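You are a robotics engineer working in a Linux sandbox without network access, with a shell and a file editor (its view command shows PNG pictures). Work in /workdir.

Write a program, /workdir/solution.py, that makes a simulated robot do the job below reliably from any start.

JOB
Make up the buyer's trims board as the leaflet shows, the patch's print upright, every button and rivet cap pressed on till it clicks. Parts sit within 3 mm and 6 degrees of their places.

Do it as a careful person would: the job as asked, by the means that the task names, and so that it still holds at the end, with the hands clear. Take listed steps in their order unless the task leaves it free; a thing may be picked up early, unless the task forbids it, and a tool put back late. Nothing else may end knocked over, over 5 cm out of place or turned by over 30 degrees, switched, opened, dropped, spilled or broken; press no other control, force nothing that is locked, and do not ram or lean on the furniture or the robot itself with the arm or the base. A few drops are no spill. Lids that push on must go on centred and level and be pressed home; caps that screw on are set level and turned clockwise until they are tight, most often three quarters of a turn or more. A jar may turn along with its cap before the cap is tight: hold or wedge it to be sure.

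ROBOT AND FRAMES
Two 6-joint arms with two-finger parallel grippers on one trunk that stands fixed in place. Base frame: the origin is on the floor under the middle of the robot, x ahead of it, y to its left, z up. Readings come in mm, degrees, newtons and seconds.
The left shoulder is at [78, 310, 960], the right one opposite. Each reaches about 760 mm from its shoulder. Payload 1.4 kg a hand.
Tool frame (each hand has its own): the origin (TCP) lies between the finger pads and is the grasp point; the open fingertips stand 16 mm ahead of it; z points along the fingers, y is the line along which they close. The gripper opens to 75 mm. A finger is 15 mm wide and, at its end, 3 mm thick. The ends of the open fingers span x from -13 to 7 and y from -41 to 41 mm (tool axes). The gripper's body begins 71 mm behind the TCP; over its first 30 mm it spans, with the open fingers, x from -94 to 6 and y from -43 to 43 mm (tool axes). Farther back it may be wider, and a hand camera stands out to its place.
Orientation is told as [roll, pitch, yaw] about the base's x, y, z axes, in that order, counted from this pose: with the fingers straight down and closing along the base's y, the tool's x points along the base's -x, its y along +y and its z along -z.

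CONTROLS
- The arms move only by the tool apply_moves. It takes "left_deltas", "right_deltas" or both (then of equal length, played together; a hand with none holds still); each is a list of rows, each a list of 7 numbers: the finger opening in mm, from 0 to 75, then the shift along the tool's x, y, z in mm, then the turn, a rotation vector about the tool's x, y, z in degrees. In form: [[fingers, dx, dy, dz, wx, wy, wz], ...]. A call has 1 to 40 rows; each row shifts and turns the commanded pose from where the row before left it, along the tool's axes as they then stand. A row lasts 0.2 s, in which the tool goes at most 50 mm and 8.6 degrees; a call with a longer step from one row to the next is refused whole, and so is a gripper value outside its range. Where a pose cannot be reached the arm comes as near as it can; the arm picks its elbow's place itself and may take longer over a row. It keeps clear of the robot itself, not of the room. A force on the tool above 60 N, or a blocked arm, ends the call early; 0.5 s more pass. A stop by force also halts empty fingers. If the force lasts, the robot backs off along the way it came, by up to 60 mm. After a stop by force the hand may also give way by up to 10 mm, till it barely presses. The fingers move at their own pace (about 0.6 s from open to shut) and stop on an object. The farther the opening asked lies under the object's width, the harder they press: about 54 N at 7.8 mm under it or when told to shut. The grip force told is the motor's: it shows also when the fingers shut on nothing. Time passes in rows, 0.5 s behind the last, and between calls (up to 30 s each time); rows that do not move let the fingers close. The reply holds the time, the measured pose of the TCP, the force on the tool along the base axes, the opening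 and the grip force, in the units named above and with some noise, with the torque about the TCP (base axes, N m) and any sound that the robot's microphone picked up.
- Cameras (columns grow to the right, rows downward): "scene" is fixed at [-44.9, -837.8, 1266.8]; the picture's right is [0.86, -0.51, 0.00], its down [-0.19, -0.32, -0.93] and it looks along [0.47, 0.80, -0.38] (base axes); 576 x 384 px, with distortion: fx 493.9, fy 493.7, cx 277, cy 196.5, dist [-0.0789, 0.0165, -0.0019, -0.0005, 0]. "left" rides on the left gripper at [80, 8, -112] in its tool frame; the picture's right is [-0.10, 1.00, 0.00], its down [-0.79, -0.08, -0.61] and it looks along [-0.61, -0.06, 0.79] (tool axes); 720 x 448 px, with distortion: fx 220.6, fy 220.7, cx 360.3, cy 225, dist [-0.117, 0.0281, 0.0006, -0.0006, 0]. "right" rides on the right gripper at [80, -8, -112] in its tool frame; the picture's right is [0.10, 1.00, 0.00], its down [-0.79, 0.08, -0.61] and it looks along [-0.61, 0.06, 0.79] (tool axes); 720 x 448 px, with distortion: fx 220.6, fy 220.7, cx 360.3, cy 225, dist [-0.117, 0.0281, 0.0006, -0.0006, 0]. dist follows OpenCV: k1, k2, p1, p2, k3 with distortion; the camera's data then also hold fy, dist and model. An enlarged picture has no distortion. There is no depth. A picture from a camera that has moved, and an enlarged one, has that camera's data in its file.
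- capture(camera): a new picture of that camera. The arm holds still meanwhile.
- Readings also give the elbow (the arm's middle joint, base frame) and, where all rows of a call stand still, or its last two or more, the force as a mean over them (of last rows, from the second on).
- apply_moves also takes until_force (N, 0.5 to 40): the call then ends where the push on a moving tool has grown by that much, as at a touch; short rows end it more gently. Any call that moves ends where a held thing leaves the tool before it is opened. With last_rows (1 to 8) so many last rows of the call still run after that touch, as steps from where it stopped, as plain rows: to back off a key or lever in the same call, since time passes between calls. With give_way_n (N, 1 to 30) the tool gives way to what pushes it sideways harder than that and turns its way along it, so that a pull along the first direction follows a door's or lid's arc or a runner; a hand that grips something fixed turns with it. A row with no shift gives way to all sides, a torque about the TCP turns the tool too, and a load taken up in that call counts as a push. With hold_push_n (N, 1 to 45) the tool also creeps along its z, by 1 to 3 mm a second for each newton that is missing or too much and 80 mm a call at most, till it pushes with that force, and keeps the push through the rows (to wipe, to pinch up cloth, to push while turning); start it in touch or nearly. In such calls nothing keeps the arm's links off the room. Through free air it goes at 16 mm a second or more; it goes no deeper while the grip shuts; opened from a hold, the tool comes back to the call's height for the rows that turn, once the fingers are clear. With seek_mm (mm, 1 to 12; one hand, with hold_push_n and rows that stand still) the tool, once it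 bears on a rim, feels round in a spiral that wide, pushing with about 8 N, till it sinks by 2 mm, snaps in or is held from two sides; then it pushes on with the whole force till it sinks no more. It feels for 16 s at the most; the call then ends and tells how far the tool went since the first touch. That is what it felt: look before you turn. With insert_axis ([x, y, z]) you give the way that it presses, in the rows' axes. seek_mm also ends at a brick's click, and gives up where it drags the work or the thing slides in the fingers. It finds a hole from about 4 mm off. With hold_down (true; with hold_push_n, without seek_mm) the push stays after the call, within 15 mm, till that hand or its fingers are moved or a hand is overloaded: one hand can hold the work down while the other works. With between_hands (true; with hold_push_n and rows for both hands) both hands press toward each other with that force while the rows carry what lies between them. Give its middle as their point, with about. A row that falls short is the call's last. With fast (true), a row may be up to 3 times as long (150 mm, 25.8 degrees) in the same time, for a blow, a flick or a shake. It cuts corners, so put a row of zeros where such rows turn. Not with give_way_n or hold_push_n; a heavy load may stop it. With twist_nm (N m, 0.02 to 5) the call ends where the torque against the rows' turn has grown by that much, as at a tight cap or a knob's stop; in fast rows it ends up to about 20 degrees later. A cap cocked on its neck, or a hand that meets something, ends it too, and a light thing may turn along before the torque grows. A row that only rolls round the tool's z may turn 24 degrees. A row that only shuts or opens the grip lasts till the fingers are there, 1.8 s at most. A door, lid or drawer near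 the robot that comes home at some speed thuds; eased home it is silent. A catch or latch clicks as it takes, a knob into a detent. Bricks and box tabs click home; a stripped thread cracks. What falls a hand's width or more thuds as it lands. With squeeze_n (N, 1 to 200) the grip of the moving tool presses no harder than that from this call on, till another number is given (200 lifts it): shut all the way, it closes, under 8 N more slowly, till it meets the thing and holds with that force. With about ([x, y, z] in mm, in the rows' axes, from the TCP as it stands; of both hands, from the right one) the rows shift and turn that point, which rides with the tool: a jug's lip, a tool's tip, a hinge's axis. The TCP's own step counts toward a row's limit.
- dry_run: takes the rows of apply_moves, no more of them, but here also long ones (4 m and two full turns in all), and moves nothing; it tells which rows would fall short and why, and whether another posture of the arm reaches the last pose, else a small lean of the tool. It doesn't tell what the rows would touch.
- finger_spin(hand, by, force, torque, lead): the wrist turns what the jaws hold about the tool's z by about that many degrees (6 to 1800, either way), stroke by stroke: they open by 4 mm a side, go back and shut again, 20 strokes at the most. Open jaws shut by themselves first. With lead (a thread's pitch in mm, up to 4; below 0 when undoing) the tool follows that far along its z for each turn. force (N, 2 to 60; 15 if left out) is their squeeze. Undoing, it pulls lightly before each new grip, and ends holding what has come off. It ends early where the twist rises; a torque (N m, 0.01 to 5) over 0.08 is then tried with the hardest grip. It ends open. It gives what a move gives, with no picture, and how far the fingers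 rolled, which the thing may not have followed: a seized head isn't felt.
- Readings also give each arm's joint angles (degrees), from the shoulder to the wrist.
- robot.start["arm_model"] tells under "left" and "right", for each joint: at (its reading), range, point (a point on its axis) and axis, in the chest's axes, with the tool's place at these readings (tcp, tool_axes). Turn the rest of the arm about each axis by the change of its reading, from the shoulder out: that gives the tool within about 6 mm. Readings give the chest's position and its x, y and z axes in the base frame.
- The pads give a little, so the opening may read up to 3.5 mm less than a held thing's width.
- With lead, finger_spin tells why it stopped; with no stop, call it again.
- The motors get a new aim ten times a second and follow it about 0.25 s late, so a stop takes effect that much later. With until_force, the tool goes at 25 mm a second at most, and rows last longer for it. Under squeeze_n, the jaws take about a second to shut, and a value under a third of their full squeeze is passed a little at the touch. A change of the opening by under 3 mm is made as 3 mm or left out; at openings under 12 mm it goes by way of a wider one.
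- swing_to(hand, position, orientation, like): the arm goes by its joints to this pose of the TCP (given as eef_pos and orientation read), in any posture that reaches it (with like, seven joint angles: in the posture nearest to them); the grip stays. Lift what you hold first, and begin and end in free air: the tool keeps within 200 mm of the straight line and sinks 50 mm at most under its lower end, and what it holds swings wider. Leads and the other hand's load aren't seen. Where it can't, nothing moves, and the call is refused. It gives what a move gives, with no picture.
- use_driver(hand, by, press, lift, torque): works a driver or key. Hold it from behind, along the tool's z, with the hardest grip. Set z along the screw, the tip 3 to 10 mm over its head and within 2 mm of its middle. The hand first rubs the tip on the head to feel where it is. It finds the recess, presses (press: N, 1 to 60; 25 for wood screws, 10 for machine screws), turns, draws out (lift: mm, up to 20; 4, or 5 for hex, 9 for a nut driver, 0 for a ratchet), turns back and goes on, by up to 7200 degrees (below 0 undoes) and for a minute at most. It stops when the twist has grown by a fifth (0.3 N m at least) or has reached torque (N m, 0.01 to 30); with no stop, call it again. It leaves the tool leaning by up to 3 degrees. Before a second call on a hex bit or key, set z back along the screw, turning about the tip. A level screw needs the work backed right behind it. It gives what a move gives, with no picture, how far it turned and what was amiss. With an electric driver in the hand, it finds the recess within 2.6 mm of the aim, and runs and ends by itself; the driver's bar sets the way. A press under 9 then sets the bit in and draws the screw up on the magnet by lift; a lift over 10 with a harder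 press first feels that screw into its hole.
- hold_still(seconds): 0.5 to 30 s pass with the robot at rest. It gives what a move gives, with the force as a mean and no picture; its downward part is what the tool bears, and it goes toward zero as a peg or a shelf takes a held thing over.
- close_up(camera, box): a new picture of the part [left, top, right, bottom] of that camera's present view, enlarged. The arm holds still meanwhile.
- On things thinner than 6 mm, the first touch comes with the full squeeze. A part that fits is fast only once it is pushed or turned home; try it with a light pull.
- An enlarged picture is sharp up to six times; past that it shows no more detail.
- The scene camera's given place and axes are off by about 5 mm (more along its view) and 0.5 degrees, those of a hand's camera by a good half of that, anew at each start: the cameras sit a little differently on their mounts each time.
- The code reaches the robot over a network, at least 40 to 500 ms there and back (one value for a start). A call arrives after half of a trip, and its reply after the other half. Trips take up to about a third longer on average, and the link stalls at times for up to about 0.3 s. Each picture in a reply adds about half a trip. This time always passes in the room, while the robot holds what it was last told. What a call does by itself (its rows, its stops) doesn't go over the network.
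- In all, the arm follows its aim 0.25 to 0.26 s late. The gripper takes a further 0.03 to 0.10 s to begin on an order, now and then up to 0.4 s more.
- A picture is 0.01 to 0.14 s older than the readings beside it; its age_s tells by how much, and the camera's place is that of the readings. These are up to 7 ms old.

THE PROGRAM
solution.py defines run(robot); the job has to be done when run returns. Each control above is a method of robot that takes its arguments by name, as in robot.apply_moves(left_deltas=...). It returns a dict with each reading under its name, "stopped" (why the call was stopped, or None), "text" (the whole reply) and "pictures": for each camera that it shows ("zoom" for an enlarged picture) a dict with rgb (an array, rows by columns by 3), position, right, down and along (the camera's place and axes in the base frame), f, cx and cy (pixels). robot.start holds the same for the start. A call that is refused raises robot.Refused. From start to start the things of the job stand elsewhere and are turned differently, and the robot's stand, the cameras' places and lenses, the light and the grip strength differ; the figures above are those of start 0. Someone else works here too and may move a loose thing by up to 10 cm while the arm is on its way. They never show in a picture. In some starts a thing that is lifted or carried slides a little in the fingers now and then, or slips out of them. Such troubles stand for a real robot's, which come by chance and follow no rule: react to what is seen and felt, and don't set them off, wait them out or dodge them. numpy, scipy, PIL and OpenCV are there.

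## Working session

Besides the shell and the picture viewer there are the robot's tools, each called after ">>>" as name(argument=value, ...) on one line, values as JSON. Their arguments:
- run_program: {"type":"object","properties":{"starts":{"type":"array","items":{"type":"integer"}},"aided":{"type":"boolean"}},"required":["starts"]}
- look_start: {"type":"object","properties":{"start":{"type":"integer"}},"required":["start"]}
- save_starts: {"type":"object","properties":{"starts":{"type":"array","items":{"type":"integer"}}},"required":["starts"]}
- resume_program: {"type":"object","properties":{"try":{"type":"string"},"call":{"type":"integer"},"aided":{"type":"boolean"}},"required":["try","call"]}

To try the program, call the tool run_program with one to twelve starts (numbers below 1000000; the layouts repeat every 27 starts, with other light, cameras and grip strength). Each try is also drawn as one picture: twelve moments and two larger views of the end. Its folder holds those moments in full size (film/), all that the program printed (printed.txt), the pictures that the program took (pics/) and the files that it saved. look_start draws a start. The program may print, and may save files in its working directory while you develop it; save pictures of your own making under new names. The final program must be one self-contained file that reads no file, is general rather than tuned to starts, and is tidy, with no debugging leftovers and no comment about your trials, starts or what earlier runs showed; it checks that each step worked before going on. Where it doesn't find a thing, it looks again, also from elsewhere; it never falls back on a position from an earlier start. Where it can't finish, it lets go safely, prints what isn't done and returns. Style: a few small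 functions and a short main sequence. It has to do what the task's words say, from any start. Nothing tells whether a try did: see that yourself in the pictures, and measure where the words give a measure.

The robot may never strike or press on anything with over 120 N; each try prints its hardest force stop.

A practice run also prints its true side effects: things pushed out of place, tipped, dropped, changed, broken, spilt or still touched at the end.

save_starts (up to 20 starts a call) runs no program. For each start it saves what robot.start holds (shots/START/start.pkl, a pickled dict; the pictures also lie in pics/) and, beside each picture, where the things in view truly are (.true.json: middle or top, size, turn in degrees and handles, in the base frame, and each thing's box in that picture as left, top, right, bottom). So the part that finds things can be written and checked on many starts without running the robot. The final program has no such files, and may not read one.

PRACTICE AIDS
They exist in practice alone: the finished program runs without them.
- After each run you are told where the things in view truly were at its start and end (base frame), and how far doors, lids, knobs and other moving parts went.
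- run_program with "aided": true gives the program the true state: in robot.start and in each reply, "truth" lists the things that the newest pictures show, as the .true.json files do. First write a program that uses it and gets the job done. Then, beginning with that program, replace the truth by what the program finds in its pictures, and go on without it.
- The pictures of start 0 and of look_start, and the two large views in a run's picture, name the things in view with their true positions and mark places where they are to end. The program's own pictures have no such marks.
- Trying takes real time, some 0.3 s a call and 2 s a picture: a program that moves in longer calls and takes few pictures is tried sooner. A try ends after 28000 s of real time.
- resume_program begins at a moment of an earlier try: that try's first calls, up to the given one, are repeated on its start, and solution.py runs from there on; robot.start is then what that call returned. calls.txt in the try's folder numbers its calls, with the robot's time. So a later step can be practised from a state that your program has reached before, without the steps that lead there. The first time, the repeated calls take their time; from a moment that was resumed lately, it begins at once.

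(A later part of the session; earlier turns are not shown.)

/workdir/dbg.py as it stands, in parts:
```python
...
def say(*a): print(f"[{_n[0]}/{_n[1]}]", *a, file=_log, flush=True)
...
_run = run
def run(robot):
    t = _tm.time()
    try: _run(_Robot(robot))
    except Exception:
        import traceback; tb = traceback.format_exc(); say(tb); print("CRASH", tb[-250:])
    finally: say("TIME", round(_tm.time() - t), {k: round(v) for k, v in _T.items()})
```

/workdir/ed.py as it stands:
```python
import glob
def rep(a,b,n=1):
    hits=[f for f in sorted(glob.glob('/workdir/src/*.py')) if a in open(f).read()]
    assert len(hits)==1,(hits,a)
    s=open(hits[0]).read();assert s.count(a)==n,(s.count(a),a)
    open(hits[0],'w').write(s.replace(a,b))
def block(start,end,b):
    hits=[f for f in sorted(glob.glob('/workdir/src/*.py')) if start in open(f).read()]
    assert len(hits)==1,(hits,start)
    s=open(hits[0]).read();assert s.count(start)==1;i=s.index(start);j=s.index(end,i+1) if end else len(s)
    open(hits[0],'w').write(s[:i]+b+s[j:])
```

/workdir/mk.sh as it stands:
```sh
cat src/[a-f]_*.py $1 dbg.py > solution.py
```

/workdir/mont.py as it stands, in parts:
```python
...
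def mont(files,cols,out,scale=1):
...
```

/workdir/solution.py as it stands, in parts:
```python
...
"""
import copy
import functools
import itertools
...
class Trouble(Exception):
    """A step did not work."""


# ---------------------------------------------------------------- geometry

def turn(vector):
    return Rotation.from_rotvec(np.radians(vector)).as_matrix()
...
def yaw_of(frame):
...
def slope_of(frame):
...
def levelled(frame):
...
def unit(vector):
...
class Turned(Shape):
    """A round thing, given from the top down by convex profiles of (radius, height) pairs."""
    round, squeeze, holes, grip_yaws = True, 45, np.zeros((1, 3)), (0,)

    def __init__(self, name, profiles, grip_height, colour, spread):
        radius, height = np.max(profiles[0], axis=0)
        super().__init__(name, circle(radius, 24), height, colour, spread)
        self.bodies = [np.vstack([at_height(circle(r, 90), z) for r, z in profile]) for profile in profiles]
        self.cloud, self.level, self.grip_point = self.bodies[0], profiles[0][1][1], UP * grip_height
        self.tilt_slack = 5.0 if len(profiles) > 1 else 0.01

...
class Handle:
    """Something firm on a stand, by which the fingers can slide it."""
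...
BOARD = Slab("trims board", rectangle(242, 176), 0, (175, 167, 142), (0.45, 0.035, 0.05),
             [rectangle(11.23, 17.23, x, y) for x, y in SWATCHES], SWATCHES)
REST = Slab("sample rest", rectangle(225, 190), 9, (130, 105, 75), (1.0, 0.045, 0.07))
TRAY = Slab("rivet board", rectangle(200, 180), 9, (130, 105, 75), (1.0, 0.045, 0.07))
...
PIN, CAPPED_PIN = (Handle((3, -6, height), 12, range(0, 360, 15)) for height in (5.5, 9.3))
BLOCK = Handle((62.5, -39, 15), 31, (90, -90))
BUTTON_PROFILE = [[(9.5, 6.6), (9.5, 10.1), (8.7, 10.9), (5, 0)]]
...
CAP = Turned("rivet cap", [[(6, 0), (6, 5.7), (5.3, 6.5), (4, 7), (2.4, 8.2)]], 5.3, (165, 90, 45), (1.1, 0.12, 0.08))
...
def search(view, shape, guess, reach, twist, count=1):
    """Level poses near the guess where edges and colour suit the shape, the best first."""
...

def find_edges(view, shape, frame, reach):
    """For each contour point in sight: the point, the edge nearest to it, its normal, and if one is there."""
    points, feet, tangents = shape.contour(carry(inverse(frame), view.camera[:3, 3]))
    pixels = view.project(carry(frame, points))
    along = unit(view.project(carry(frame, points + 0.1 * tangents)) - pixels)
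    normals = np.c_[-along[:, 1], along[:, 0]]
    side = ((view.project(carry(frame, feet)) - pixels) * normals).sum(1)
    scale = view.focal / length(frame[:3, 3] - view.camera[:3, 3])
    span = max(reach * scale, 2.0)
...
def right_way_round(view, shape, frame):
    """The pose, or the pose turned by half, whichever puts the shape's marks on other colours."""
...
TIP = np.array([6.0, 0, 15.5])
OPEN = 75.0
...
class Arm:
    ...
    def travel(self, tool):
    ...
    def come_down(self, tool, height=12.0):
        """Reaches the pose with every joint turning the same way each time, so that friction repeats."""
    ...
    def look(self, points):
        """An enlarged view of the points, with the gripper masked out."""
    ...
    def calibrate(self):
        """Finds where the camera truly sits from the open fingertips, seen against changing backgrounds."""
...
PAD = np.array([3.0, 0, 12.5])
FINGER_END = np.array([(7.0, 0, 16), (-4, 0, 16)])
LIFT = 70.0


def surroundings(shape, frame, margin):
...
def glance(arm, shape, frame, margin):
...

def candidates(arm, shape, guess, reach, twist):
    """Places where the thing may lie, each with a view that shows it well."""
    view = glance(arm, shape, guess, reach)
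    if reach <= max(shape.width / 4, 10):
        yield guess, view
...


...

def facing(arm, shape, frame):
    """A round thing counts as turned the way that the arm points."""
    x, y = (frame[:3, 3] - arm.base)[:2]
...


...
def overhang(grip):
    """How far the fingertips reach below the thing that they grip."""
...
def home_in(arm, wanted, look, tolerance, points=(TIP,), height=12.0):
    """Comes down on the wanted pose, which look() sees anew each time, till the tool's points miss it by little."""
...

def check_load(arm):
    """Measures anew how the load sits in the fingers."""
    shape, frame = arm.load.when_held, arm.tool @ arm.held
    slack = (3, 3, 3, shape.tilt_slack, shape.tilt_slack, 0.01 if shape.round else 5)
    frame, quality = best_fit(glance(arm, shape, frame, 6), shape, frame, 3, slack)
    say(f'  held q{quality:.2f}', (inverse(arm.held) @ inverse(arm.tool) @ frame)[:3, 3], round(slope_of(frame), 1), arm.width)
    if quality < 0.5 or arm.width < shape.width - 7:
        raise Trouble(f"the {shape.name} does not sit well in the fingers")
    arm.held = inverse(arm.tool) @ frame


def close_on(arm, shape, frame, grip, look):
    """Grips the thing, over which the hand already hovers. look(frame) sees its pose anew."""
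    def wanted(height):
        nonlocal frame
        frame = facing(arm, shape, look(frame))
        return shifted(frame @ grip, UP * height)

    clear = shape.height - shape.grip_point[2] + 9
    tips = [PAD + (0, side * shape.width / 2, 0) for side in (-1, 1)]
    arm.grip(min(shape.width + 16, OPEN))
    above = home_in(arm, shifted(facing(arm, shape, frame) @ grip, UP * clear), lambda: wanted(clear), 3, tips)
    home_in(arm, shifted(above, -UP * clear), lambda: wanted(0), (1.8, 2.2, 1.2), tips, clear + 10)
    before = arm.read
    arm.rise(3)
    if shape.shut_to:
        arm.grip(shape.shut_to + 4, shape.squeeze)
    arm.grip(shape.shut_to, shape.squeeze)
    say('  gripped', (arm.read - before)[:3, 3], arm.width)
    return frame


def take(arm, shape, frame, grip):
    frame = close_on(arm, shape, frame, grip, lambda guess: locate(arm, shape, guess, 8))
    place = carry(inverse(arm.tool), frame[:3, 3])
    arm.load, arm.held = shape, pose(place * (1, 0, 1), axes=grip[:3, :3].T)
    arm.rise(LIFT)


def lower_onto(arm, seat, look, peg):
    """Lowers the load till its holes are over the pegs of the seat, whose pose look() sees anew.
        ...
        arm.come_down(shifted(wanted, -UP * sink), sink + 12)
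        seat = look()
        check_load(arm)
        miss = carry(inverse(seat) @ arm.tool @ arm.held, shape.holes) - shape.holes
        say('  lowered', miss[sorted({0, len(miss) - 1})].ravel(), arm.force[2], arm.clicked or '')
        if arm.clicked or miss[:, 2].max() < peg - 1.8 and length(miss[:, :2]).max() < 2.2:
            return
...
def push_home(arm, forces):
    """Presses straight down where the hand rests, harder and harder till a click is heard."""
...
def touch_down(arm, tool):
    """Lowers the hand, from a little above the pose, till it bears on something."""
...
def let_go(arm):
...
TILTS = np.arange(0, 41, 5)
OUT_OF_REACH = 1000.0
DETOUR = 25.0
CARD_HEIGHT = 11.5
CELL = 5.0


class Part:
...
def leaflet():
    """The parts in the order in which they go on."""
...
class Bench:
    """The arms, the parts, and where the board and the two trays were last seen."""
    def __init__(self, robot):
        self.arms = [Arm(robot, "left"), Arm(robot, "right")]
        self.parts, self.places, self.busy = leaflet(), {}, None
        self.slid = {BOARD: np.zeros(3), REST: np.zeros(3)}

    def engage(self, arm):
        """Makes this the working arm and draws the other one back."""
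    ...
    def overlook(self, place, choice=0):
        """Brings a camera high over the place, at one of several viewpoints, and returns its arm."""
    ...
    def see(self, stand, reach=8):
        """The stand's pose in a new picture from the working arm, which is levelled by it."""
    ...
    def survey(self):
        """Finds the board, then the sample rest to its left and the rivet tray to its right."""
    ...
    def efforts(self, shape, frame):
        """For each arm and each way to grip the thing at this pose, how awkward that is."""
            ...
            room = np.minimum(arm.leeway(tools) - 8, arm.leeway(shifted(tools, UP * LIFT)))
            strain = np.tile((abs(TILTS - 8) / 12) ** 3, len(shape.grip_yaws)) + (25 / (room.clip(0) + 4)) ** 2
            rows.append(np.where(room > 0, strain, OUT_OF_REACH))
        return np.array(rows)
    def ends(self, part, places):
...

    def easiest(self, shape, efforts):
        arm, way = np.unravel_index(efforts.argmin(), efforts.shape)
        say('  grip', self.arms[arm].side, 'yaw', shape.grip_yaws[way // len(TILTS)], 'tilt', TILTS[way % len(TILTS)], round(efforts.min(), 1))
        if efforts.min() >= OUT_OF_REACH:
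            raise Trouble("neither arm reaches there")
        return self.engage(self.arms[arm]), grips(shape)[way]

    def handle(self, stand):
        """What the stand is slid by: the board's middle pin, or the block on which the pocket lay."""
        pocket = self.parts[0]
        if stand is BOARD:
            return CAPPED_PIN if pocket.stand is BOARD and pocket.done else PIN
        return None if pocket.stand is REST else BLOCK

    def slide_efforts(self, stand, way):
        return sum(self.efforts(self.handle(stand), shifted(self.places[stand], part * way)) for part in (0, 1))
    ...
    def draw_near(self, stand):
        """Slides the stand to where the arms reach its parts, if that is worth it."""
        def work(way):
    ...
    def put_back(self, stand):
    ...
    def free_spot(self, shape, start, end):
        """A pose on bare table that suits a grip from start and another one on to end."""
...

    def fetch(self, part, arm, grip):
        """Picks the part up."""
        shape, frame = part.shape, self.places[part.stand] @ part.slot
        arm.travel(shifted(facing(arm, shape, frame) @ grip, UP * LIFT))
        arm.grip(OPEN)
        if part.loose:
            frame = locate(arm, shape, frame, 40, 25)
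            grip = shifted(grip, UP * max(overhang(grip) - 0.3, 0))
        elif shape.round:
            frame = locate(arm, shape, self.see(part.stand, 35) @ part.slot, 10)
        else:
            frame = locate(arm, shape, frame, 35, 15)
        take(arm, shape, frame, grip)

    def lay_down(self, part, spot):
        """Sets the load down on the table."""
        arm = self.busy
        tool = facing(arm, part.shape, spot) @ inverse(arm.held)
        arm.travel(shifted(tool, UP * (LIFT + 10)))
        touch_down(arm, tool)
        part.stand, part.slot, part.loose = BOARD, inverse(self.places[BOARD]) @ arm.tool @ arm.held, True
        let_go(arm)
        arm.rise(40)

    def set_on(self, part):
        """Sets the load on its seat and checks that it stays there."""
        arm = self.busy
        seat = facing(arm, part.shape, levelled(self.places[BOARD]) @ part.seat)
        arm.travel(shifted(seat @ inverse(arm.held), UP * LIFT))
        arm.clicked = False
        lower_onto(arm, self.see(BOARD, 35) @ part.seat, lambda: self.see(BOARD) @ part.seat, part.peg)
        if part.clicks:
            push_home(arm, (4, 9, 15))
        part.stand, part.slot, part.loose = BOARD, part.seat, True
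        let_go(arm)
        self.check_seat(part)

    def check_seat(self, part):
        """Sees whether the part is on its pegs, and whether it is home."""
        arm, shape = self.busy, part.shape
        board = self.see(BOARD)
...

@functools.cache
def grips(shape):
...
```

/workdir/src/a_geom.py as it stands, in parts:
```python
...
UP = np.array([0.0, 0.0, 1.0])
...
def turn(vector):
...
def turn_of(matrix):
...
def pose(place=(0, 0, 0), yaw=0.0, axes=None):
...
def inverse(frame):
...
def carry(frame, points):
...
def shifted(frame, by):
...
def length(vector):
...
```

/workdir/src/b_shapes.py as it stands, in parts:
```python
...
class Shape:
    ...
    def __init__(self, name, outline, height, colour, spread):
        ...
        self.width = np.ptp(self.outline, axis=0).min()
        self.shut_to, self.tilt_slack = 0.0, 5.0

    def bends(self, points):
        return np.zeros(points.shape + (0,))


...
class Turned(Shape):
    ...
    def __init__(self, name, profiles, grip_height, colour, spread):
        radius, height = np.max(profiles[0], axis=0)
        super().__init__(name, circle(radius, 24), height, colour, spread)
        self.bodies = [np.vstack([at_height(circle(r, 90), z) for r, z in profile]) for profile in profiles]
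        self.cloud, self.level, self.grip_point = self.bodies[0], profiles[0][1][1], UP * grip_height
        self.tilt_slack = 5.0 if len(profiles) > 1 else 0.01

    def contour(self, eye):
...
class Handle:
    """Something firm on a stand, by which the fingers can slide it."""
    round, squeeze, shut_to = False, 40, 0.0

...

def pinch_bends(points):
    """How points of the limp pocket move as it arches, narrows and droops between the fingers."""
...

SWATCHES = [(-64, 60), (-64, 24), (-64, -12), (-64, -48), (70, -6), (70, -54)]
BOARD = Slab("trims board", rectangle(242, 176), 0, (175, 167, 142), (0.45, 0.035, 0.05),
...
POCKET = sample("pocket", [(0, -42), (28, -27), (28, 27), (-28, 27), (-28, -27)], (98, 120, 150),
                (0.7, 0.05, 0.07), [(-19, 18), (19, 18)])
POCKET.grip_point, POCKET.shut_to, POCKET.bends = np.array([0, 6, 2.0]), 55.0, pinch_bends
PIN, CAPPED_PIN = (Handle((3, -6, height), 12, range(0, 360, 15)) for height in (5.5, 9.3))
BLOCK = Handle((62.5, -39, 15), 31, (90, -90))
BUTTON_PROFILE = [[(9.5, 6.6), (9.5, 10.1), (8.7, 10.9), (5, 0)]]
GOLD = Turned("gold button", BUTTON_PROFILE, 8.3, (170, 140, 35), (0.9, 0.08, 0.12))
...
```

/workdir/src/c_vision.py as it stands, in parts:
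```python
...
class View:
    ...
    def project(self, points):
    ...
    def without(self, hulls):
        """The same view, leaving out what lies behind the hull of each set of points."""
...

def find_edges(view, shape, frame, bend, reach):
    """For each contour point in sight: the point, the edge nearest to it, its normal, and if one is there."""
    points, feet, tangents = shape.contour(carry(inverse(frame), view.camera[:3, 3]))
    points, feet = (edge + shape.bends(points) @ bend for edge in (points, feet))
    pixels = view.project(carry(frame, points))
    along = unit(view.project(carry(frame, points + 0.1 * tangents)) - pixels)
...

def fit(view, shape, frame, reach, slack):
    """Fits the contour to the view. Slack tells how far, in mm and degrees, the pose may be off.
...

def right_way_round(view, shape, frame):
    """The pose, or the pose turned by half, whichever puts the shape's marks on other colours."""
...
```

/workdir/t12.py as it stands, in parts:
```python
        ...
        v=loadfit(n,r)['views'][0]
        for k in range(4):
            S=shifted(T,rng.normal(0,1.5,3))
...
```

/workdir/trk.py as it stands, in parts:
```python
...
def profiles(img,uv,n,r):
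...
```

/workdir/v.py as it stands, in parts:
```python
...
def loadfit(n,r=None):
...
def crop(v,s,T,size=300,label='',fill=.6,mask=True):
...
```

```bash
cd /workdir && cp -r src src_ctx3 && cat > /tmp/e1.py <<'E'
from ed import *
rep('''        self.shut_to, self.tilt_slack = 0.0, 5.0

    def bends(self, points):
        return np.zeros(points.shape + (0,))
''','''        self.limp, self.tilt_slack, self.firm_part = False, 5.0, self
''')
rep('''    round, squeeze, shut_to = False, 40, 0.0''','''    round, limp, squeeze = False, False, 40''')
block('def pinch_bends','SWATCHES =','''def hem_of(shape, start):
    """The end of a limp sample that stays flat while the fingers arch its middle."""
    hem, keep = copy.copy(shape), shape.points[:, 1] > start
    hem.points, hem.tangents, hem.outer = shape.points[keep], shape.tangents[keep], shape.outer[keep]
    return hem


''')
rep('POCKET.grip_point, POCKET.shut_to, POCKET.bends = np.array([0, 6, 2.0]), 55.0, pinch_bends','POCKET.limp, POCKET.grip_point, POCKET.firm_part = True, np.array([0, -7, 3.2]), hem_of(POCKET, 10)')
rep('BUTTON_PROFILE = [[(9.5, 6.6), (9.5, 10.1), (8.7, 10.9), (5, 0)]]','BUTTON_PROFILE = [[(8.7, 10.9)], [(8.65, 10.85), (9.5, 10.1)], [(9.45, 10), (9.5, 6.6), (5, 0)]]')
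rep('''        radius, height = np.max(profiles[0], axis=0)
''','''        radius, height = np.vstack(profiles).max(0)
''')
rep('''        self.cloud, self.level, self.grip_point = self.bodies[0], profiles[0][1][1], UP * grip_height
        self.tilt_slack = 5.0 if len(profiles) > 1 else 0.01
''','''        tall = height > 2 * radius
        self.cloud, self.level = np.vstack(self.bodies[:1] if tall else self.bodies), height - 1
        self.grip_point, self.tilt_slack = UP * grip_height, 5.0 if tall else 0.01
''')
rep('def find_edges(view, shape, frame, bend, reach):','def find_edges(view, shape, frame, reach):')
rep('''    points, feet = (edge + shape.bends(points) @ bend for edge in (points, feet))
''','')
block('def fit(view','def right_way_round','''def fit(view, shape, guess, frame, reach, slack):
    """Fits the contour to the view, starting at frame. Slack tells how far, in mm and degrees, the guess may be off.

    Returns the pose and the share of the contour in sight that lies on an edge.
    """
    count, firmness = 30, 1 / np.r_[slack[:3], np.radians(slack[3:])] ** 2
    for span in np.geomspace(reach, 0.7, 3 + int(2 * np.log2(reach))):
        contour, pixels, normals, there = find_edges(view, shape, frame, span)
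        count = max(count, 0.7 * len(contour))
        for tolerance in span * np.array([1, 0.6, 0.35, 0.25]):
            points = carry(frame, contour)
            expected = view.project(points)
            slope = np.stack([((view.project(points + 0.01 * axis) - expected) * normals).sum(1) * 100
                              for axis in np.eye(3)], 1)
            miss = ((pixels - expected) * normals).sum(1)
            weight = there / (1 + (miss / np.maximum(tolerance * length(slope), 0.7)) ** 2) ** 2
            slope = np.c_[slope, np.cross(points - frame[:3, 3], slope)]
            moved = np.r_[frame[:3, 3] - guess[:3, 3], np.radians(turn_of(frame @ inverse(guess)))]
            pull = firmness * max(len(weight) / 30, 1)
            change = np.linalg.solve(slope.T @ (slope * weight[:, None]) + np.diag(pull), slope.T @ (weight * miss) - pull * moved)
            frame = pose(frame[:3, 3] + change[:3], axes=turn(np.degrees(change[3:])) @ frame[:3, :3])
    return frame, (weight > 0.15).sum() / max(len(weight), count)


def best_fit(view, shape, guess, reach, slack, covers=()):
    """Fits again from elsewhere and more widely till nearly all of the contour lies on edges. Covers ride on the shape."""
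    best = guess, -1
    for widening, rise in ((1, 0), (1.7, None), (1, 3), (1, -3), (3, 0), (1, None)):
        start = best[0] if rise is None else shifted(guess, UP * rise)
        trial = fit(view.without(carry(start, points) for points in covers), shape, guess, start, min(reach * widening, 14), slack)
        if trial[1] > best[1] + 0.02:
            best = trial
        if best[1] > 0.87:
            break
    return best


''')
E
PYTHONPATH=. python3 /tmp/e1.py
sed -i "s/^P=.*/P={/; s/for k in range(4)/for k in range(5)/" t12.py; time python3 t12.py
cat > t9.py <<'E'
from v import *
out=[]
for r,n,m in (('032_start19',7,7),('032_start19',8,8),('032_start19',9,9),('032_start19',13,13),('032_start19',14,14),('032_start19',15,15)):
    d=loadfit(n,r);v=d['views'][0];T0=shifted(d['T0'],UP*(3 if n not in (7,13) else 0))
    T,q=best_fit(v,POCKET.firm_part,T0,3,(3,3,3,5,5,5));E=inverse(d['T0'])@T;print(n,round(q,2),(carry(E,POCKET.holes)-POCKET.holes).ravel(),turn_of(E))
    out.append(crop(v,POCKET,T,450))
mont(out,3,'/tmp/a.png')
E
python3 t9.py
```

```text
('gold button', 'three') 50 bad 0 med err 0.2 q good [0.87 0.87 0.93] q bad 
('silver button', 'three') 235 bad 7 med err 0.3 q good [0.73 0.84 0.91] q bad 0.9926470588235294
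('black button', 'three') 60 bad 0 med err 0.17 q good [0.7 0.7 0.9] q bad 
('red button', 'three') 55 bad 0 med err 0.13 q good [0.74 0.74 0.89] q bad 
7 1.0 [-0.15  0.08  0.23 -0.16 -0.18  0.22] [-1.29  0.01 -0.39]
8 0.86 [-1.63  0.4  -0.1  -1.64 -0.15  0.13] [-7.84 -0.29 -0.85]
9 0.84 [-1.34  1.36  4.51 -1.35  0.6   4.81] [-8.14 -0.37 -1.17]
13 1.0 [0.09 0.27 0.35 0.09 0.01 0.43] [-1.37 -0.11 -0.39]
14 0.91 [-0.66  1.2   1.66 -0.67  0.49  2.52] [-6.64 -1.25 -1.14]
15 0.87 [-0.79  1.42  5.29 -0.82  0.46  6.32] [-6.66 -1.48 -1.54]
real	0m46.972s
user	1m29.021s
sys	0m2.048s
```

View /tmp/a.png

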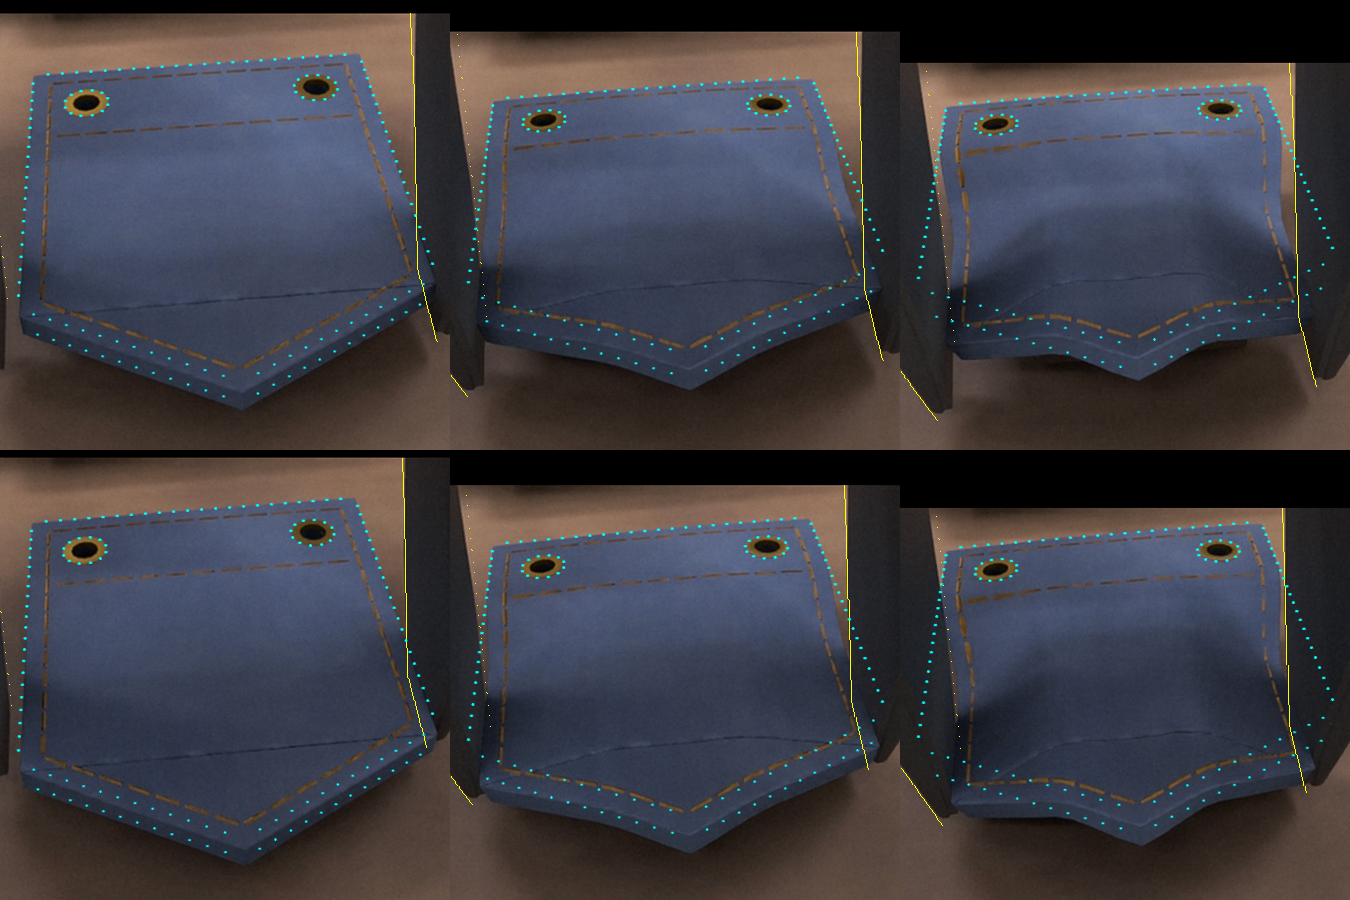

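```bash
cd /workdir && cat > /tmp/e2.py <<'E'
from ed import *
rep('round, squeeze, holes, grip_yaws = True, 45, np.zeros((1, 3)), (0,)','round, squeeze, holes, grip_yaws = True, 45, np.zeros((1, 3)), (0, 50, -50)')
rep('BLOCK = Handle((62.5, -39, 15), 31, (90, -90))','BLOCK = Handle((62.5, -39, 15), 37, (0, 90, 180, 270))')
block('def candidates','def facing','''def candidates(arm, shape, guess, reach, twist, others):
    """Places where the thing may lie, each with a view that shows it well."""
    view = glance(arm, shape, guess, reach)
    if reach <= max(shape.width / 4, 10):
        yield guess, view
    for frame in search(view.without(others), shape, guess, max(reach, 8), twist, 5):
        yield frame, view if reach < shape.width else glance(arm, shape, frame, 15).without(others)


def locate(arm, shape, guess, reach, twist=8, covers=(), others=(), play=10.0):
    """The thing's pose, looked for within reach of the guess and turned from it by twist at most.

    Others are things that it might be taken for; play tells how far a round thing's height may be off.
    """
    slack = (10, 10, play, 0.01, 0.01, 0.01) if shape.round else (30, 30, 30, 4, 4, 20)
    best, best_quality = None, 0.6
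    for frame, view in candidates(arm, shape, guess, reach, twist, others):
        frame, quality = best_fit(view, shape, frame, min(reach, shape.width / 4, 12), slack, covers)
        if twist >= 90:
            frame, quality = best_fit(view, shape, right_way_round(view, shape, frame), 3, slack, covers)
        if quality > best_quality:
            best, best_quality = frame, quality
        if quality > 0.8:
            break
    if best is None:
        raise Trouble(f"the {shape.name} is not where it was expected")
    return best


''')
block('def check_load','def lower_onto','''def check_load(arm):
    """Measures anew how the load sits in the fingers."""
    shape, frame = arm.load, arm.tool @ arm.held
    slack = (3, 3, 3, shape.tilt_slack, shape.tilt_slack, 0.01 if shape.round else 5)
    frame, quality = best_fit(glance(arm, shape, frame, 6), shape.firm_part, frame, 3, slack)
    say(f'  held q{quality:.2f}', (inverse(arm.held) @ inverse(arm.tool) @ frame)[:3, 3], turn_of(inverse(arm.held) @ inverse(arm.tool) @ frame).round(1) if shape.tilt_slack > 1 else '', arm.width)
    if quality < 0.5 or arm.width < shape.width - 7:
        raise Trouble(f"the {shape.name} does not sit well in the fingers")
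    arm.held = inverse(arm.tool) @ frame


def pinch(arm, shape):
    """Shuts the fingers on a limp thing just so far that it arches a little."""
    asked = wanted = shape.width - 1.2
    for _ in range(5):
        arm.grip(asked + 4, shape.squeeze)
        arm.grip(asked, shape.squeeze)
        say('  pinch', round(asked, 1), arm.width)
        if abs(arm.width - wanted) < 0.75:
            return
        asked += (wanted - arm.width) / 2


def close_on(arm, shape, frame, grip, look):
    """Grips the thing, over which the hand already hovers. look(frame) sees its pose anew."""
    def wanted(height):
        nonlocal frame
        frame = facing(arm, shape, look(frame))
        return shifted(frame @ grip, UP * height)

    clear = shape.height - shape.grip_point[2] + 9
    tips = [PAD + (0, side * shape.width / 2, 0) for side in (-1, 1)]
    arm.grip(min(shape.width + 16, OPEN))
    above = home_in(arm, shifted(facing(arm, shape, frame) @ grip, UP * clear), lambda: wanted(clear), 3, tips)
    home_in(arm, shifted(above, -UP * clear), lambda: wanted(0), (1.8, 2.2, 1.2), tips, clear + 10)
    before = arm.read
    arm.rise(3)
    if shape.limp:
        pinch(arm, shape)
    else:
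        arm.grip(0, shape.squeeze)
    say('  gripped', (arm.read - before)[:3, 3], arm.width)
    return frame


def take(arm, shape, frame, grip, play):
    frame = close_on(arm, shape, frame, grip, lambda guess: locate(arm, shape, guess, 8, play=play))
    if arm.width < shape.width - 7:
        raise Trouble(f"the fingers missed the {shape.name}")
    place = carry(inverse(arm.tool), frame[:3, 3] + UP * ARCH * shape.limp)
    arm.load, arm.held = shape, pose(place * (1, 0, 1), axes=grip[:3, :3].T)
    arm.rise(LIFT)


''')
rep('LIFT = 70.0\n','LIFT = 70.0\nARCH = 4.0\n')
rep('''        seat = look()
        check_load(arm)
''','''        if arm.clicked:
            return
        seat = look()
        check_load(arm)
''')
rep("if arm.clicked or miss[:, 2].max() < peg - 1.8 and length(miss[:, :2]).max() < 2.2:","if arm.clicked or miss[:, 2].max() < peg - min(1.8, sink - 4.5) and length(miss[:, :2]).max() < 2.2:")

rep('''        self.parts, self.places, self.busy = leaflet(), {}, None
        self.slid = {BOARD: np.zeros(3), REST: np.zeros(3)}
''','''        self.parts, self.places, self.busy = leaflet(), {TABLE: pose()}, None
        self.slid = {BOARD: np.zeros(3), REST: np.zeros(3)}
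        self.tried, self.choice = {}, None

    def place_of(self, part):
        return self.places[part.stand] @ part.slot
''')
rep('CELL = 5.0\n','CELL = 5.0\nTABLE, STANDS = "table", (BOARD, REST, TRAY)\n')
rep('''            strain = np.tile((abs(TILTS - 8) / 12) ** 3, len(shape.grip_yaws)) + (25 / (room.clip(0) + 4)) ** 2
''','''            slant = np.add.outer(np.abs(shape.grip_yaws) / 10 * shape.round, (abs(TILTS - 8) / 12) ** 3)
            strain = slant.ravel() + (25 / (room.clip(0) + 4)) ** 2
''')
block('    def easiest','    def slide_efforts','''    def easiest(self, shape, efforts):
        """The arm and the grip of least effort. Grips that this step has tried already count as harder."""
        if efforts.min() >= OUT_OF_REACH:
            raise Trouble("neither arm reaches there")
        tries = self.tried.setdefault(shape, np.zeros((2, len(shape.grip_yaws))))
        self.choice = arm, way = np.unravel_index((efforts + 3 * tries.repeat(len(TILTS), 1) ** 2).argmin(), efforts.shape)
        tries[arm, way // len(TILTS)] += 1
        say('  grip', self.arms[arm].side, 'yaw', shape.grip_yaws[way // len(TILTS)], 'tilt', TILTS[way % len(TILTS)], round(efforts[arm, way], 1))
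        return self.engage(self.arms[arm]), grips(shape)[way]

    def handle(self, stand):
        """What the stand is slid by: the board's middle pin, or the block on which the pocket lay."""
        return ({BOARD: CAPPED_PIN, REST: BLOCK} if self.parts[0].done else {BOARD: PIN}).get(stand)

''')
block('    def fetch','@functools.cache','''    def fetch(self, part, arm, grip):
        """Picks the part up."""
        shape, frame = part.shape, self.place_of(part)
        arm.travel(shifted(facing(arm, shape, frame) @ grip, UP * LIFT))
        arm.grip(OPEN)
        if part.loose:
            frame = locate(arm, shape, frame, 40, 25, others=self.look_alikes(part))
            grip = shifted(grip, UP * max(overhang(grip) - 0.3, 0))
        elif shape.round:
            frame = self.see(part.stand, 35) @ part.slot
        else:
            frame = locate(arm, shape, frame, 35, 15)
        take(arm, shape, frame, grip, 10 if part.loose else 0.01)

    def release(self, part):
        """Opens the fingers and notes that the part lies about where they held it."""
        part.stand, part.slot, part.loose = TABLE, levelled(self.busy.tool @ self.busy.held), True
        let_go(self.busy)

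    def lay_down(self, part, spot):
        """Sets the load down on the table."""
        arm = self.busy
        tool = facing(arm, part.shape, spot) @ inverse(arm.held)
        arm.travel(shifted(tool, UP * (LIFT + 10)))
        touch_down(arm, tool)
        self.release(part)

    def put_aside(self, part):
        """Sets the load down wherever the grip on it allows."""
        start, end = self.ends(part, self.places)
        start[:] = OUT_OF_REACH
        start[self.choice] = 0
        self.lay_down(part, self.free_spot(part.shape, start, end.clip(0, 100)))

    def set_on(self, part):
        """Sets the load on its seat and checks that it stays there."""
        arm = self.busy
        seat = facing(arm, part.shape, levelled(self.places[BOARD]) @ part.seat)
        arm.travel(shifted(seat @ inverse(arm.held), UP * LIFT))
        arm.clicked = False
        lower_onto(arm, self.see(BOARD, 35) @ part.seat, lambda: self.see(BOARD) @ part.seat, part.peg)
        if part.clicks:
            push_home(arm, (4, 9, 15))
        self.release(part)
        self.check_seat(part)

    def check_seat(self, part):
        """Notes whether the part is home, by its click or by sight, and else whether it is on its pegs."""
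        arm, shape = self.busy, part.shape
        part.stand, part.slot, part.seated, part.done = BOARD, part.seat, False, part.clicks and arm.clicked
        if not part.done:
            board = self.see(BOARD)
            part.slot = inverse(board) @ locate(arm, shape, board @ part.seat, 4)
            miss = carry(inverse(part.seat) @ part.slot, shape.holes) - shape.holes
            say('  seat', miss[sorted({0, len(miss) - 1})].ravel(), arm.clicked or '')
            part.seated = length(miss[:, :2]).max() < (3.5 if shape.round else 2.5)
            part.done = arm.clicked if part.clicks else part.seated and miss[:, 2].max() < (4 if shape.round else 2)

    def press(self, part):
        """Presses a part that sits on its pegs home with the shut fingertips, at or beside its highest hole."""
        shape = part.shape
        heights = carry(inverse(part.seat) @ part.slot, shape.holes)[:, 2]
        hole = shape.holes[heights.argmax()]
        top = pose(carry(part.seat, hole + 15 * unit(shape.holes.mean(0) - hole) + UP * shape.height))
        arm, grip = self.easiest(CAP, self.efforts(CAP, self.places[BOARD] @ top))
        tool = facing(arm, CAP, self.places[BOARD] @ top) @ grip
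        height = heights.max() + (4 if shape.round else 7)

        def above(board):
            return pose((board @ top)[:3, 3] + UP * height - tool[:3, :3] @ TIP, axes=tool[:3, :3])

        arm.travel(shifted(tool, UP * LIFT))
        arm.grip(0, 20)
        arm.clicked = False
        wanted = home_in(arm, above(self.see(BOARD, 35)), lambda: above(self.see(BOARD)), (1.2, 1.2, 3))
        arm.come_down(shifted(wanted, -UP * (height + 2)), height + 14)
        push_home(arm, (5, 10, 16, 24, 33, 44) if part.clicks else (4,))
        arm.rise(45)
        self.check_seat(part)

    def move(self, part):
        """Carries the part to its seat or, if no one grip serves for that, to a free spot on the way."""
        for stand in self.slid:
            self.draw_near(stand)
        start, end = self.ends(part, self.places)
        spot = None
        if (start + end).min() > start.min() + end.min() + DETOUR:
            spot = self.free_spot(part.shape, start, end)
            end = self.efforts(part.shape, spot) * 3
        self.fetch(part, *self.easiest(part.shape, start + end))
        if spot is None:
            self.set_on(part)
        else:
            self.lay_down(part, spot)

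    def look_alikes(self, part):
        return [surroundings(other.shape, self.place_of(other), 3) for other in self.parts
                if other is not part and other.shape.round and part.shape.round]

    def hunt(self, part):
        """Looks for a part that may have strayed: where it was last, then all over the bench."""
        last = self.place_of(part)
        regions = [(last[:3, 3], 130)] + [(self.places[stand][:3, 3], 280) for stand in STANDS]
        for choice, (middle, reach) in itertools.product(range(3), regions):
            arm = self.overlook(middle, choice)
            distances = {stand: length((self.places[stand][:3, 3] - middle)[:2]) for stand in STANDS}
            for stand in sorted(STANDS, key=distances.get)[1::-1]:
                with contextlib.suppress(Trouble):
                    self.see(stand, 35)
            height = self.places[stand][2, 3] - CARD_HEIGHT * (stand is BOARD) + (8 if part.loose else 17)
            with contextlib.suppress(Trouble):
                frame = locate(arm, part.shape, pose((*middle[:2], height)), reach, 180, others=self.look_alikes(part), play=0.01)
                say('  hunted', (frame - self.place_of(part))[:3, 3], round(yaw_of(frame)), round(slope_of(frame)))
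                if part.loose or length((frame - self.place_of(part))[:2, 3]) > 12:
                    part.stand, part.slot, part.loose = TABLE, frame, True
                return
        raise Lost(f"the {part.shape.name} is nowhere to be seen")

    def lift_clear(self):
        """Raises the working hand over the things, open unless it holds a part."""
        arm = self.busy
        if not arm.load and arm.opening < arm.width - 1:
            arm.grip(min(arm.width + 12, OPEN))
        height = self.places[BOARD][2, 3] + LIFT + 20 - arm.aim[2, 3]
        if height > 5:
            arm.rise(height)

    def take_stock(self, part, failures):
        """After a step that failed, finds out anew where the board and the part are."""
        arm = self.busy
        if arm.load and arm.width < 3:
            self.release(part)
        self.overlook(self.places[BOARD][:3, 3], (failures - 1) % 3)
        self.see(BOARD, 35)
        if arm.load and failures > 1:
            self.put_aside(part)
            self.lift_clear()
        if not arm.load and not part.seated:
            self.hunt(part)

    def mount(self, part):
        """Works on the part, step by step, till it is home."""
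        say('=====', part.shape.name, part.seat[:2, 3])
        self.tried, failures = {}, 0
        for _ in range(12):
            try:
                self.lift_clear()
                if part.done:
                    return
                if failures:
                    self.take_stock(part, failures)
                (self.set_on if self.busy.load else self.press if part.seated else self.move)(part)
                failures = 0
            except Trouble as trouble:
                say('TROUBLE', trouble)
                failures += 1
        raise Lost(f"the {part.shape.name} cannot be got home")

    def clear_up(self):
        """Sets any load down, slides the stands back and draws the arms clear."""
        def unload():
            if self.busy.load:
                self.put_aside(next(part for part in self.parts if not part.done))

        self.tried = {}
        for step in [unload, lambda: self.put_back(REST), lambda: self.put_back(BOARD), lambda: self.engage(None)]:
            for _ in range(3):
                with contextlib.suppress(Trouble):
                    self.lift_clear()
                    step()
                    break


''')
block('def run(robot)',None,'''def run(robot):
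    bench = Bench(robot)
    try:
        for arm in bench.arms:
            bench.engage(arm).calibrate()
        bench.survey()
        for part in bench.parts:
            bench.mount(part)
    except (Trouble, Lost) as reason:
        print("Stopped:", reason)
    bench.clear_up()
    left = [part.shape.name for part in bench.parts if not part.done]
    print("Not done: " + ", ".join(left) if left else "The board is made up.")
''')
rep('import copy\n','import contextlib\nimport copy\n')
rep('''    """A step did not work."""
''','''    """A step did not work."""


class Lost(Exception):
    """The job cannot go on."""
''')
E
PYTHONPATH=. python3 /tmp/e2.py && cat >> dbg.py <<'E'
_mount = Bench.mount
def _m(self, part):
    try: _mount(self, part)
    except Lost as e:
        say('GIVEN UP', e); print('GIVEN UP', e)
        if self.busy.load: self.put_aside(part)
        if not part.shape.round: raise
Bench.mount = _m
_ti = Trouble.__init__
def _t(self, *a):
    _ti(self, *a)
    if 'expected' not in str(a): say('  (trouble)', str(a[0])[:60])
Trouble.__init__ = _t
E
cat > mainQ.py <<'E'
_leaf = leaflet
def run(robot):
    bench = Bench(robot)
    for arm in bench.arms: bench.engage(arm).calibrate()
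    bench.survey()
    bench.mount(bench.parts[0])
    for k in (2, 5, 9, 14):
        say('===== hunt', bench.parts[k].shape.name)
        bench.hunt(bench.parts[k])
E
sh mk.sh mainQ.py; python3 -m pyflakes solution.py 2>&1 | head; python3 -c "import ast;ast.parse(open('solution.py').read())"; python3 -c "
import contextlib
for i in range(3):
    with contextlib.suppress(ValueError):
        break
print(i)"
```

```text
python3.13: No module named pyflakes
0
```

>>> run_program(starts=[7,9,12,19])

```text
start 7: the program ran to its end; ended at 158 s after 169 calls; force stops 0; side effects: none; picture: runs/034_start7/film.png
truly, at the start (base frame, mm): trims board middle [531.0, 94.0, 753.0], turned -95.0 degrees; button fly sample middle [561.0, 466.0, 753.0], turned -84.0 degrees; zip sample middle [568.0, 402.0, 755.0], turned -84.0 degrees; waistband patch middle [629.0, 324.0, 753.0], turned -84.0 degrees; pocket sample middle [535.0, 314.0, 753.0], turned -84.0 degrees; sample spool middle [586.0, -131.0, 761.0], turned -115.0 degrees; sample spool middle [523.0, -267.0, 761.0], turned -115.0 degrees; fly button middle [444.0, -175.0, 756.0], turned -115.0 degrees; fly button middle [486.0, -85.0, 756.0], turned -115.0 degrees; fly button middle [423.0, -221.0, 756.0], turned -115.0 degrees; fly button middle [465.0, -130.0, 756.0], turned -115.0 degrees; rivet board middle [509.0, -178.0, 744.0], turned -115.0 degrees
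truly, at the end (base frame, mm): trims board middle [315.0, 98.0, 753.0], turned -97.0 degrees; button fly sample middle [561.0, 466.0, 753.0], turned -84.0 degrees; zip sample middle [568.0, 402.0, 755.0], turned -84.0 degrees; waistband patch middle [629.0, 324.0, 753.0], turned -84.0 degrees; pocket sample middle [281.0, 80.0, 748.0], turned -96.0 degrees; sample spool middle [586.0, -131.0, 761.0], turned -115.0 degrees; sample spool middle [523.0, -267.0, 761.0], turned -115.0 degrees; fly button middle [444.0, -175.0, 756.0], turned -115.0 degrees; fly button middle [486.0, -85.0, 756.0], turned -115.0 degrees; fly button middle [423.0, -221.0, 756.0], turned -115.0 degrees; fly button middle [465.0, -130.0, 756.0], turned -115.0 degrees; rivet cap middle [536.0, -108.0, 755.0], turned -115.0 degrees; rivet cap middle [515.0, -153.0, 755.0], turned -115.0 degrees; rivet cap middle [565.0, -176.0, 755.0], turned -115.0 degrees; rivet board middle [509.0, -178.0, 744.0], turned -115.0 degrees; sample rest middle [570.0, 382.0, 742.0], turned -84.0 degrees

start 9: the program ran to its end; ended at 177 s after 154 calls; force stops 0; side effects: none; picture: runs/034_start9/film.png
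truly, at the start (base frame, mm): trims board middle [352.0, -28.0, 750.0], turned 79.0 degrees; button fly sample middle [540.0, 347.0, 750.0], turned -91.0 degrees; zip sample middle [539.0, 282.0, 752.0], turned -91.0 degrees; waistband patch middle [589.0, 197.0, 750.0], turned -91.0 degrees; pocket sample middle [496.0, 199.0, 750.0], turned -91.0 degrees; sample spool middle [445.0, -244.0, 758.0], turned -110.0 degrees; sample spool middle [394.0, -385.0, 758.0], turned -110.0 degrees; fly button middle [307.0, -301.0, 753.0], turned -110.0 degrees; fly button middle [341.0, -207.0, 753.0], turned -110.0 degrees; fly button middle [290.0, -348.0, 753.0], turned -110.0 degrees; fly button middle [324.0, -254.0, 753.0], turned -110.0 degrees; rivet cap middle [393.0, -225.0, 752.0], turned -110.0 degrees; rivet cap middle [376.0, -272.0, 752.0], turned -110.0 degrees; rivet cap middle [359.0, -320.0, 752.0], turned -110.0 degrees; rivet cap middle [342.0, -367.0, 752.0], turned -110.0 degrees; rivet cap middle [428.0, -291.0, 752.0], turned -110.0 degrees
truly, at the end (base frame, mm): trims board middle [353.0, -26.0, 750.0], turned 79.0 degrees; button fly sample middle [540.0, 347.0, 750.0], turned -91.0 degrees; zip sample middle [539.0, 282.0, 752.0], turned -91.0 degrees; waistband patch middle [589.0, 197.0, 750.0], turned -91.0 degrees; pocket sample middle [388.0, -11.0, 745.0], turned 79.0 degrees; sample spool middle [445.0, -244.0, 758.0], turned -110.0 degrees; sample spool middle [394.0, -385.0, 758.0], turned -110.0 degrees; fly button middle [307.0, -301.0, 753.0], turned -110.0 degrees; fly button middle [341.0, -207.0, 753.0], turned -110.0 degrees; fly button middle [290.0, -348.0, 753.0], turned -110.0 degrees; fly button middle [324.0,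 -254.0, 753.0], turned -110.0 degrees; rivet cap middle [393.0, -225.0, 752.0], turned -110.0 degrees; rivet cap middle [376.0, -272.0, 752.0], turned -110.0 degrees; rivet cap middle [359.0, -320.0, 752.0], turned -110.0 degrees; rivet cap middle [342.0, -367.0, 752.0], turned -110.0 degrees; rivet cap middle [428.0, -291.0, 752.0], turned -110.0 degrees

start 12: the program ran to its end; ended at 202 s after 168 calls; force stops 0; side effects: none; picture: runs/034_start12/film.png
truly, at the start (base frame, mm): trims board middle [562.0, -124.0, 765.0], turned -97.0 degrees; button fly sample middle [668.0, 257.0, 765.0], turned -134.0 degrees; zip sample middle [622.0, 210.0, 767.0], turned -134.0 degrees; waistband patch middle [600.0, 114.0, 765.0], turned -134.0 degrees; pocket sample middle [536.0, 177.0, 764.0], turned -134.0 degrees; sample spool middle [540.0, -364.0, 773.0], turned -121.0 degrees; sample spool middle [463.0, -493.0, 773.0], turned -121.0 degrees; fly button middle [394.0, -394.0, 768.0], turned -121.0 degrees; fly button middle [445.0, -308.0, 768.0], turned -121.0 degrees; fly button middle [369.0, -437.0, 768.0], turned -121.0 degrees; fly button middle [419.0, -351.0, 768.0], turned -121.0 degrees; rivet cap middle [492.0, -336.0, 767.0], turned -121.0 degrees; rivet cap middle [467.0, -379.0, 767.0], turned -121.0 degrees; rivet cap middle [441.0, -422.0, 767.0], turned -121.0 degrees; rivet cap middle [416.0, -465.0, 767.0], turned -121.0 degrees; rivet cap middle [514.0, -407.0, 767.0], turned -121.0 degrees
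truly, at the end (base frame, mm): trims board middle [439.0, -118.0, 765.0], turned -98.0 degrees; button fly sample middle [668.0, 257.0, 765.0], turned -134.0 degrees; zip sample middle [622.0, 210.0, 767.0], turned -134.0 degrees; waistband patch middle [600.0, 114.0, 765.0], turned -134.0 degrees; pocket sample middle [406.0, -134.0, 760.0], turned -100.0 degrees; sample spool middle [540.0, -364.0, 773.0], turned -121.0 degrees; sample spool middle [463.0, -493.0, 773.0], turned -121.0 degrees; fly button middle [394.0, -394.0, 768.0], turned -121.0 degrees; fly button middle [445.0, -308.0, 768.0], turned -121.0 degrees; fly button middle [369.0, -437.0, 768.0], turned -121.0 degrees; fly button middle [419.0, -351.0, 768.0], turned -121.0 degrees; rivet cap middle [492.0, -336.0, 767.0], turned -121.0 degrees; rivet cap middle [467.0, -379.0, 767.0], turned -121.0 degrees; rivet cap middle [441.0, -422.0, 767.0], turned -121.0 degrees; rivet cap middle [416.0, -465.0, 767.0], turned -121.0 degrees; rivet cap middle [514.0, -407.0, 767.0], turned -121.0 degrees

start 19: the program ran to its end; ended at 124 s after 125 calls; force stops 0; side effects: none; picture: runs/034_start19/film.png
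truly, at the start (base frame, mm): trims board middle [346.0, 136.0, 764.0], turned 170.0 degrees; button fly sample middle [474.0, 463.0, 764.0], turned -90.0 degrees; zip sample middle [474.0, 398.0, 766.0], turned -90.0 degrees; waistband patch middle [527.0, 314.0, 764.0], turned -90.0 degrees; pocket sample middle [432.0, 313.0, 763.0], turned -90.0 degrees; sample spool middle [519.0, -180.0, 772.0], turned -127.0 degrees; sample spool middle [429.0, -300.0, 772.0], turned -127.0 degrees; fly button middle [371.0, -194.0, 767.0], turned -127.0 degrees; fly button middle [430.0, -114.0, 767.0], turned -127.0 degrees; fly button middle [341.0, -234.0, 767.0], turned -127.0 degrees; fly button middle [400.0, -154.0, 767.0], turned -127.0 degrees; rivet cap middle [474.0, -147.0, 766.0], turned -127.0 degrees; rivet cap middle [445.0, -187.0, 766.0], turned -127.0 degrees; rivet cap middle [415.0, -227.0, 766.0], turned -127.0 degrees; rivet cap middle [385.0, -267.0, 766.0], turned -127.0 degrees; rivet cap middle [489.0, -220.0, 766.0], turned -127.0 degrees
truly, at the end (base frame, mm): trims board middle [346.0, 136.0, 764.0], turned 170.0 degrees; button fly sample middle [474.0, 463.0, 764.0], turned -90.0 degrees; zip sample middle [474.0, 398.0, 766.0], turned -90.0 degrees; waistband patch middle [527.0, 314.0, 764.0], turned -90.0 degrees; pocket sample middle [330.0, 170.0, 759.0], turned 170.0 degrees; sample spool middle [519.0, -180.0, 772.0], turned -127.0 degrees; sample spool middle [429.0, -300.0, 772.0], turned -127.0 degrees; fly button middle [371.0, -194.0, 767.0], turned -127.0 degrees; fly button middle [430.0, -114.0, 767.0], turned -127.0 degrees; fly button middle [341.0, -234.0, 767.0], turned -127.0 degrees; fly button middle [400.0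, -154.0, 767.0], turned -127.0 degrees; rivet cap middle [474.0, -147.0, 766.0], turned -127.0 degrees; rivet cap middle [445.0, -187.0, 766.0], turned -127.0 degrees; rivet cap middle [415.0, -227.0, 766.0], turned -127.0 degrees; rivet cap middle [385.0, -267.0, 766.0], turned -127.0 degrees; rivet cap middle [489.0, -220.0, 766.0], turned -127.0 degrees
```

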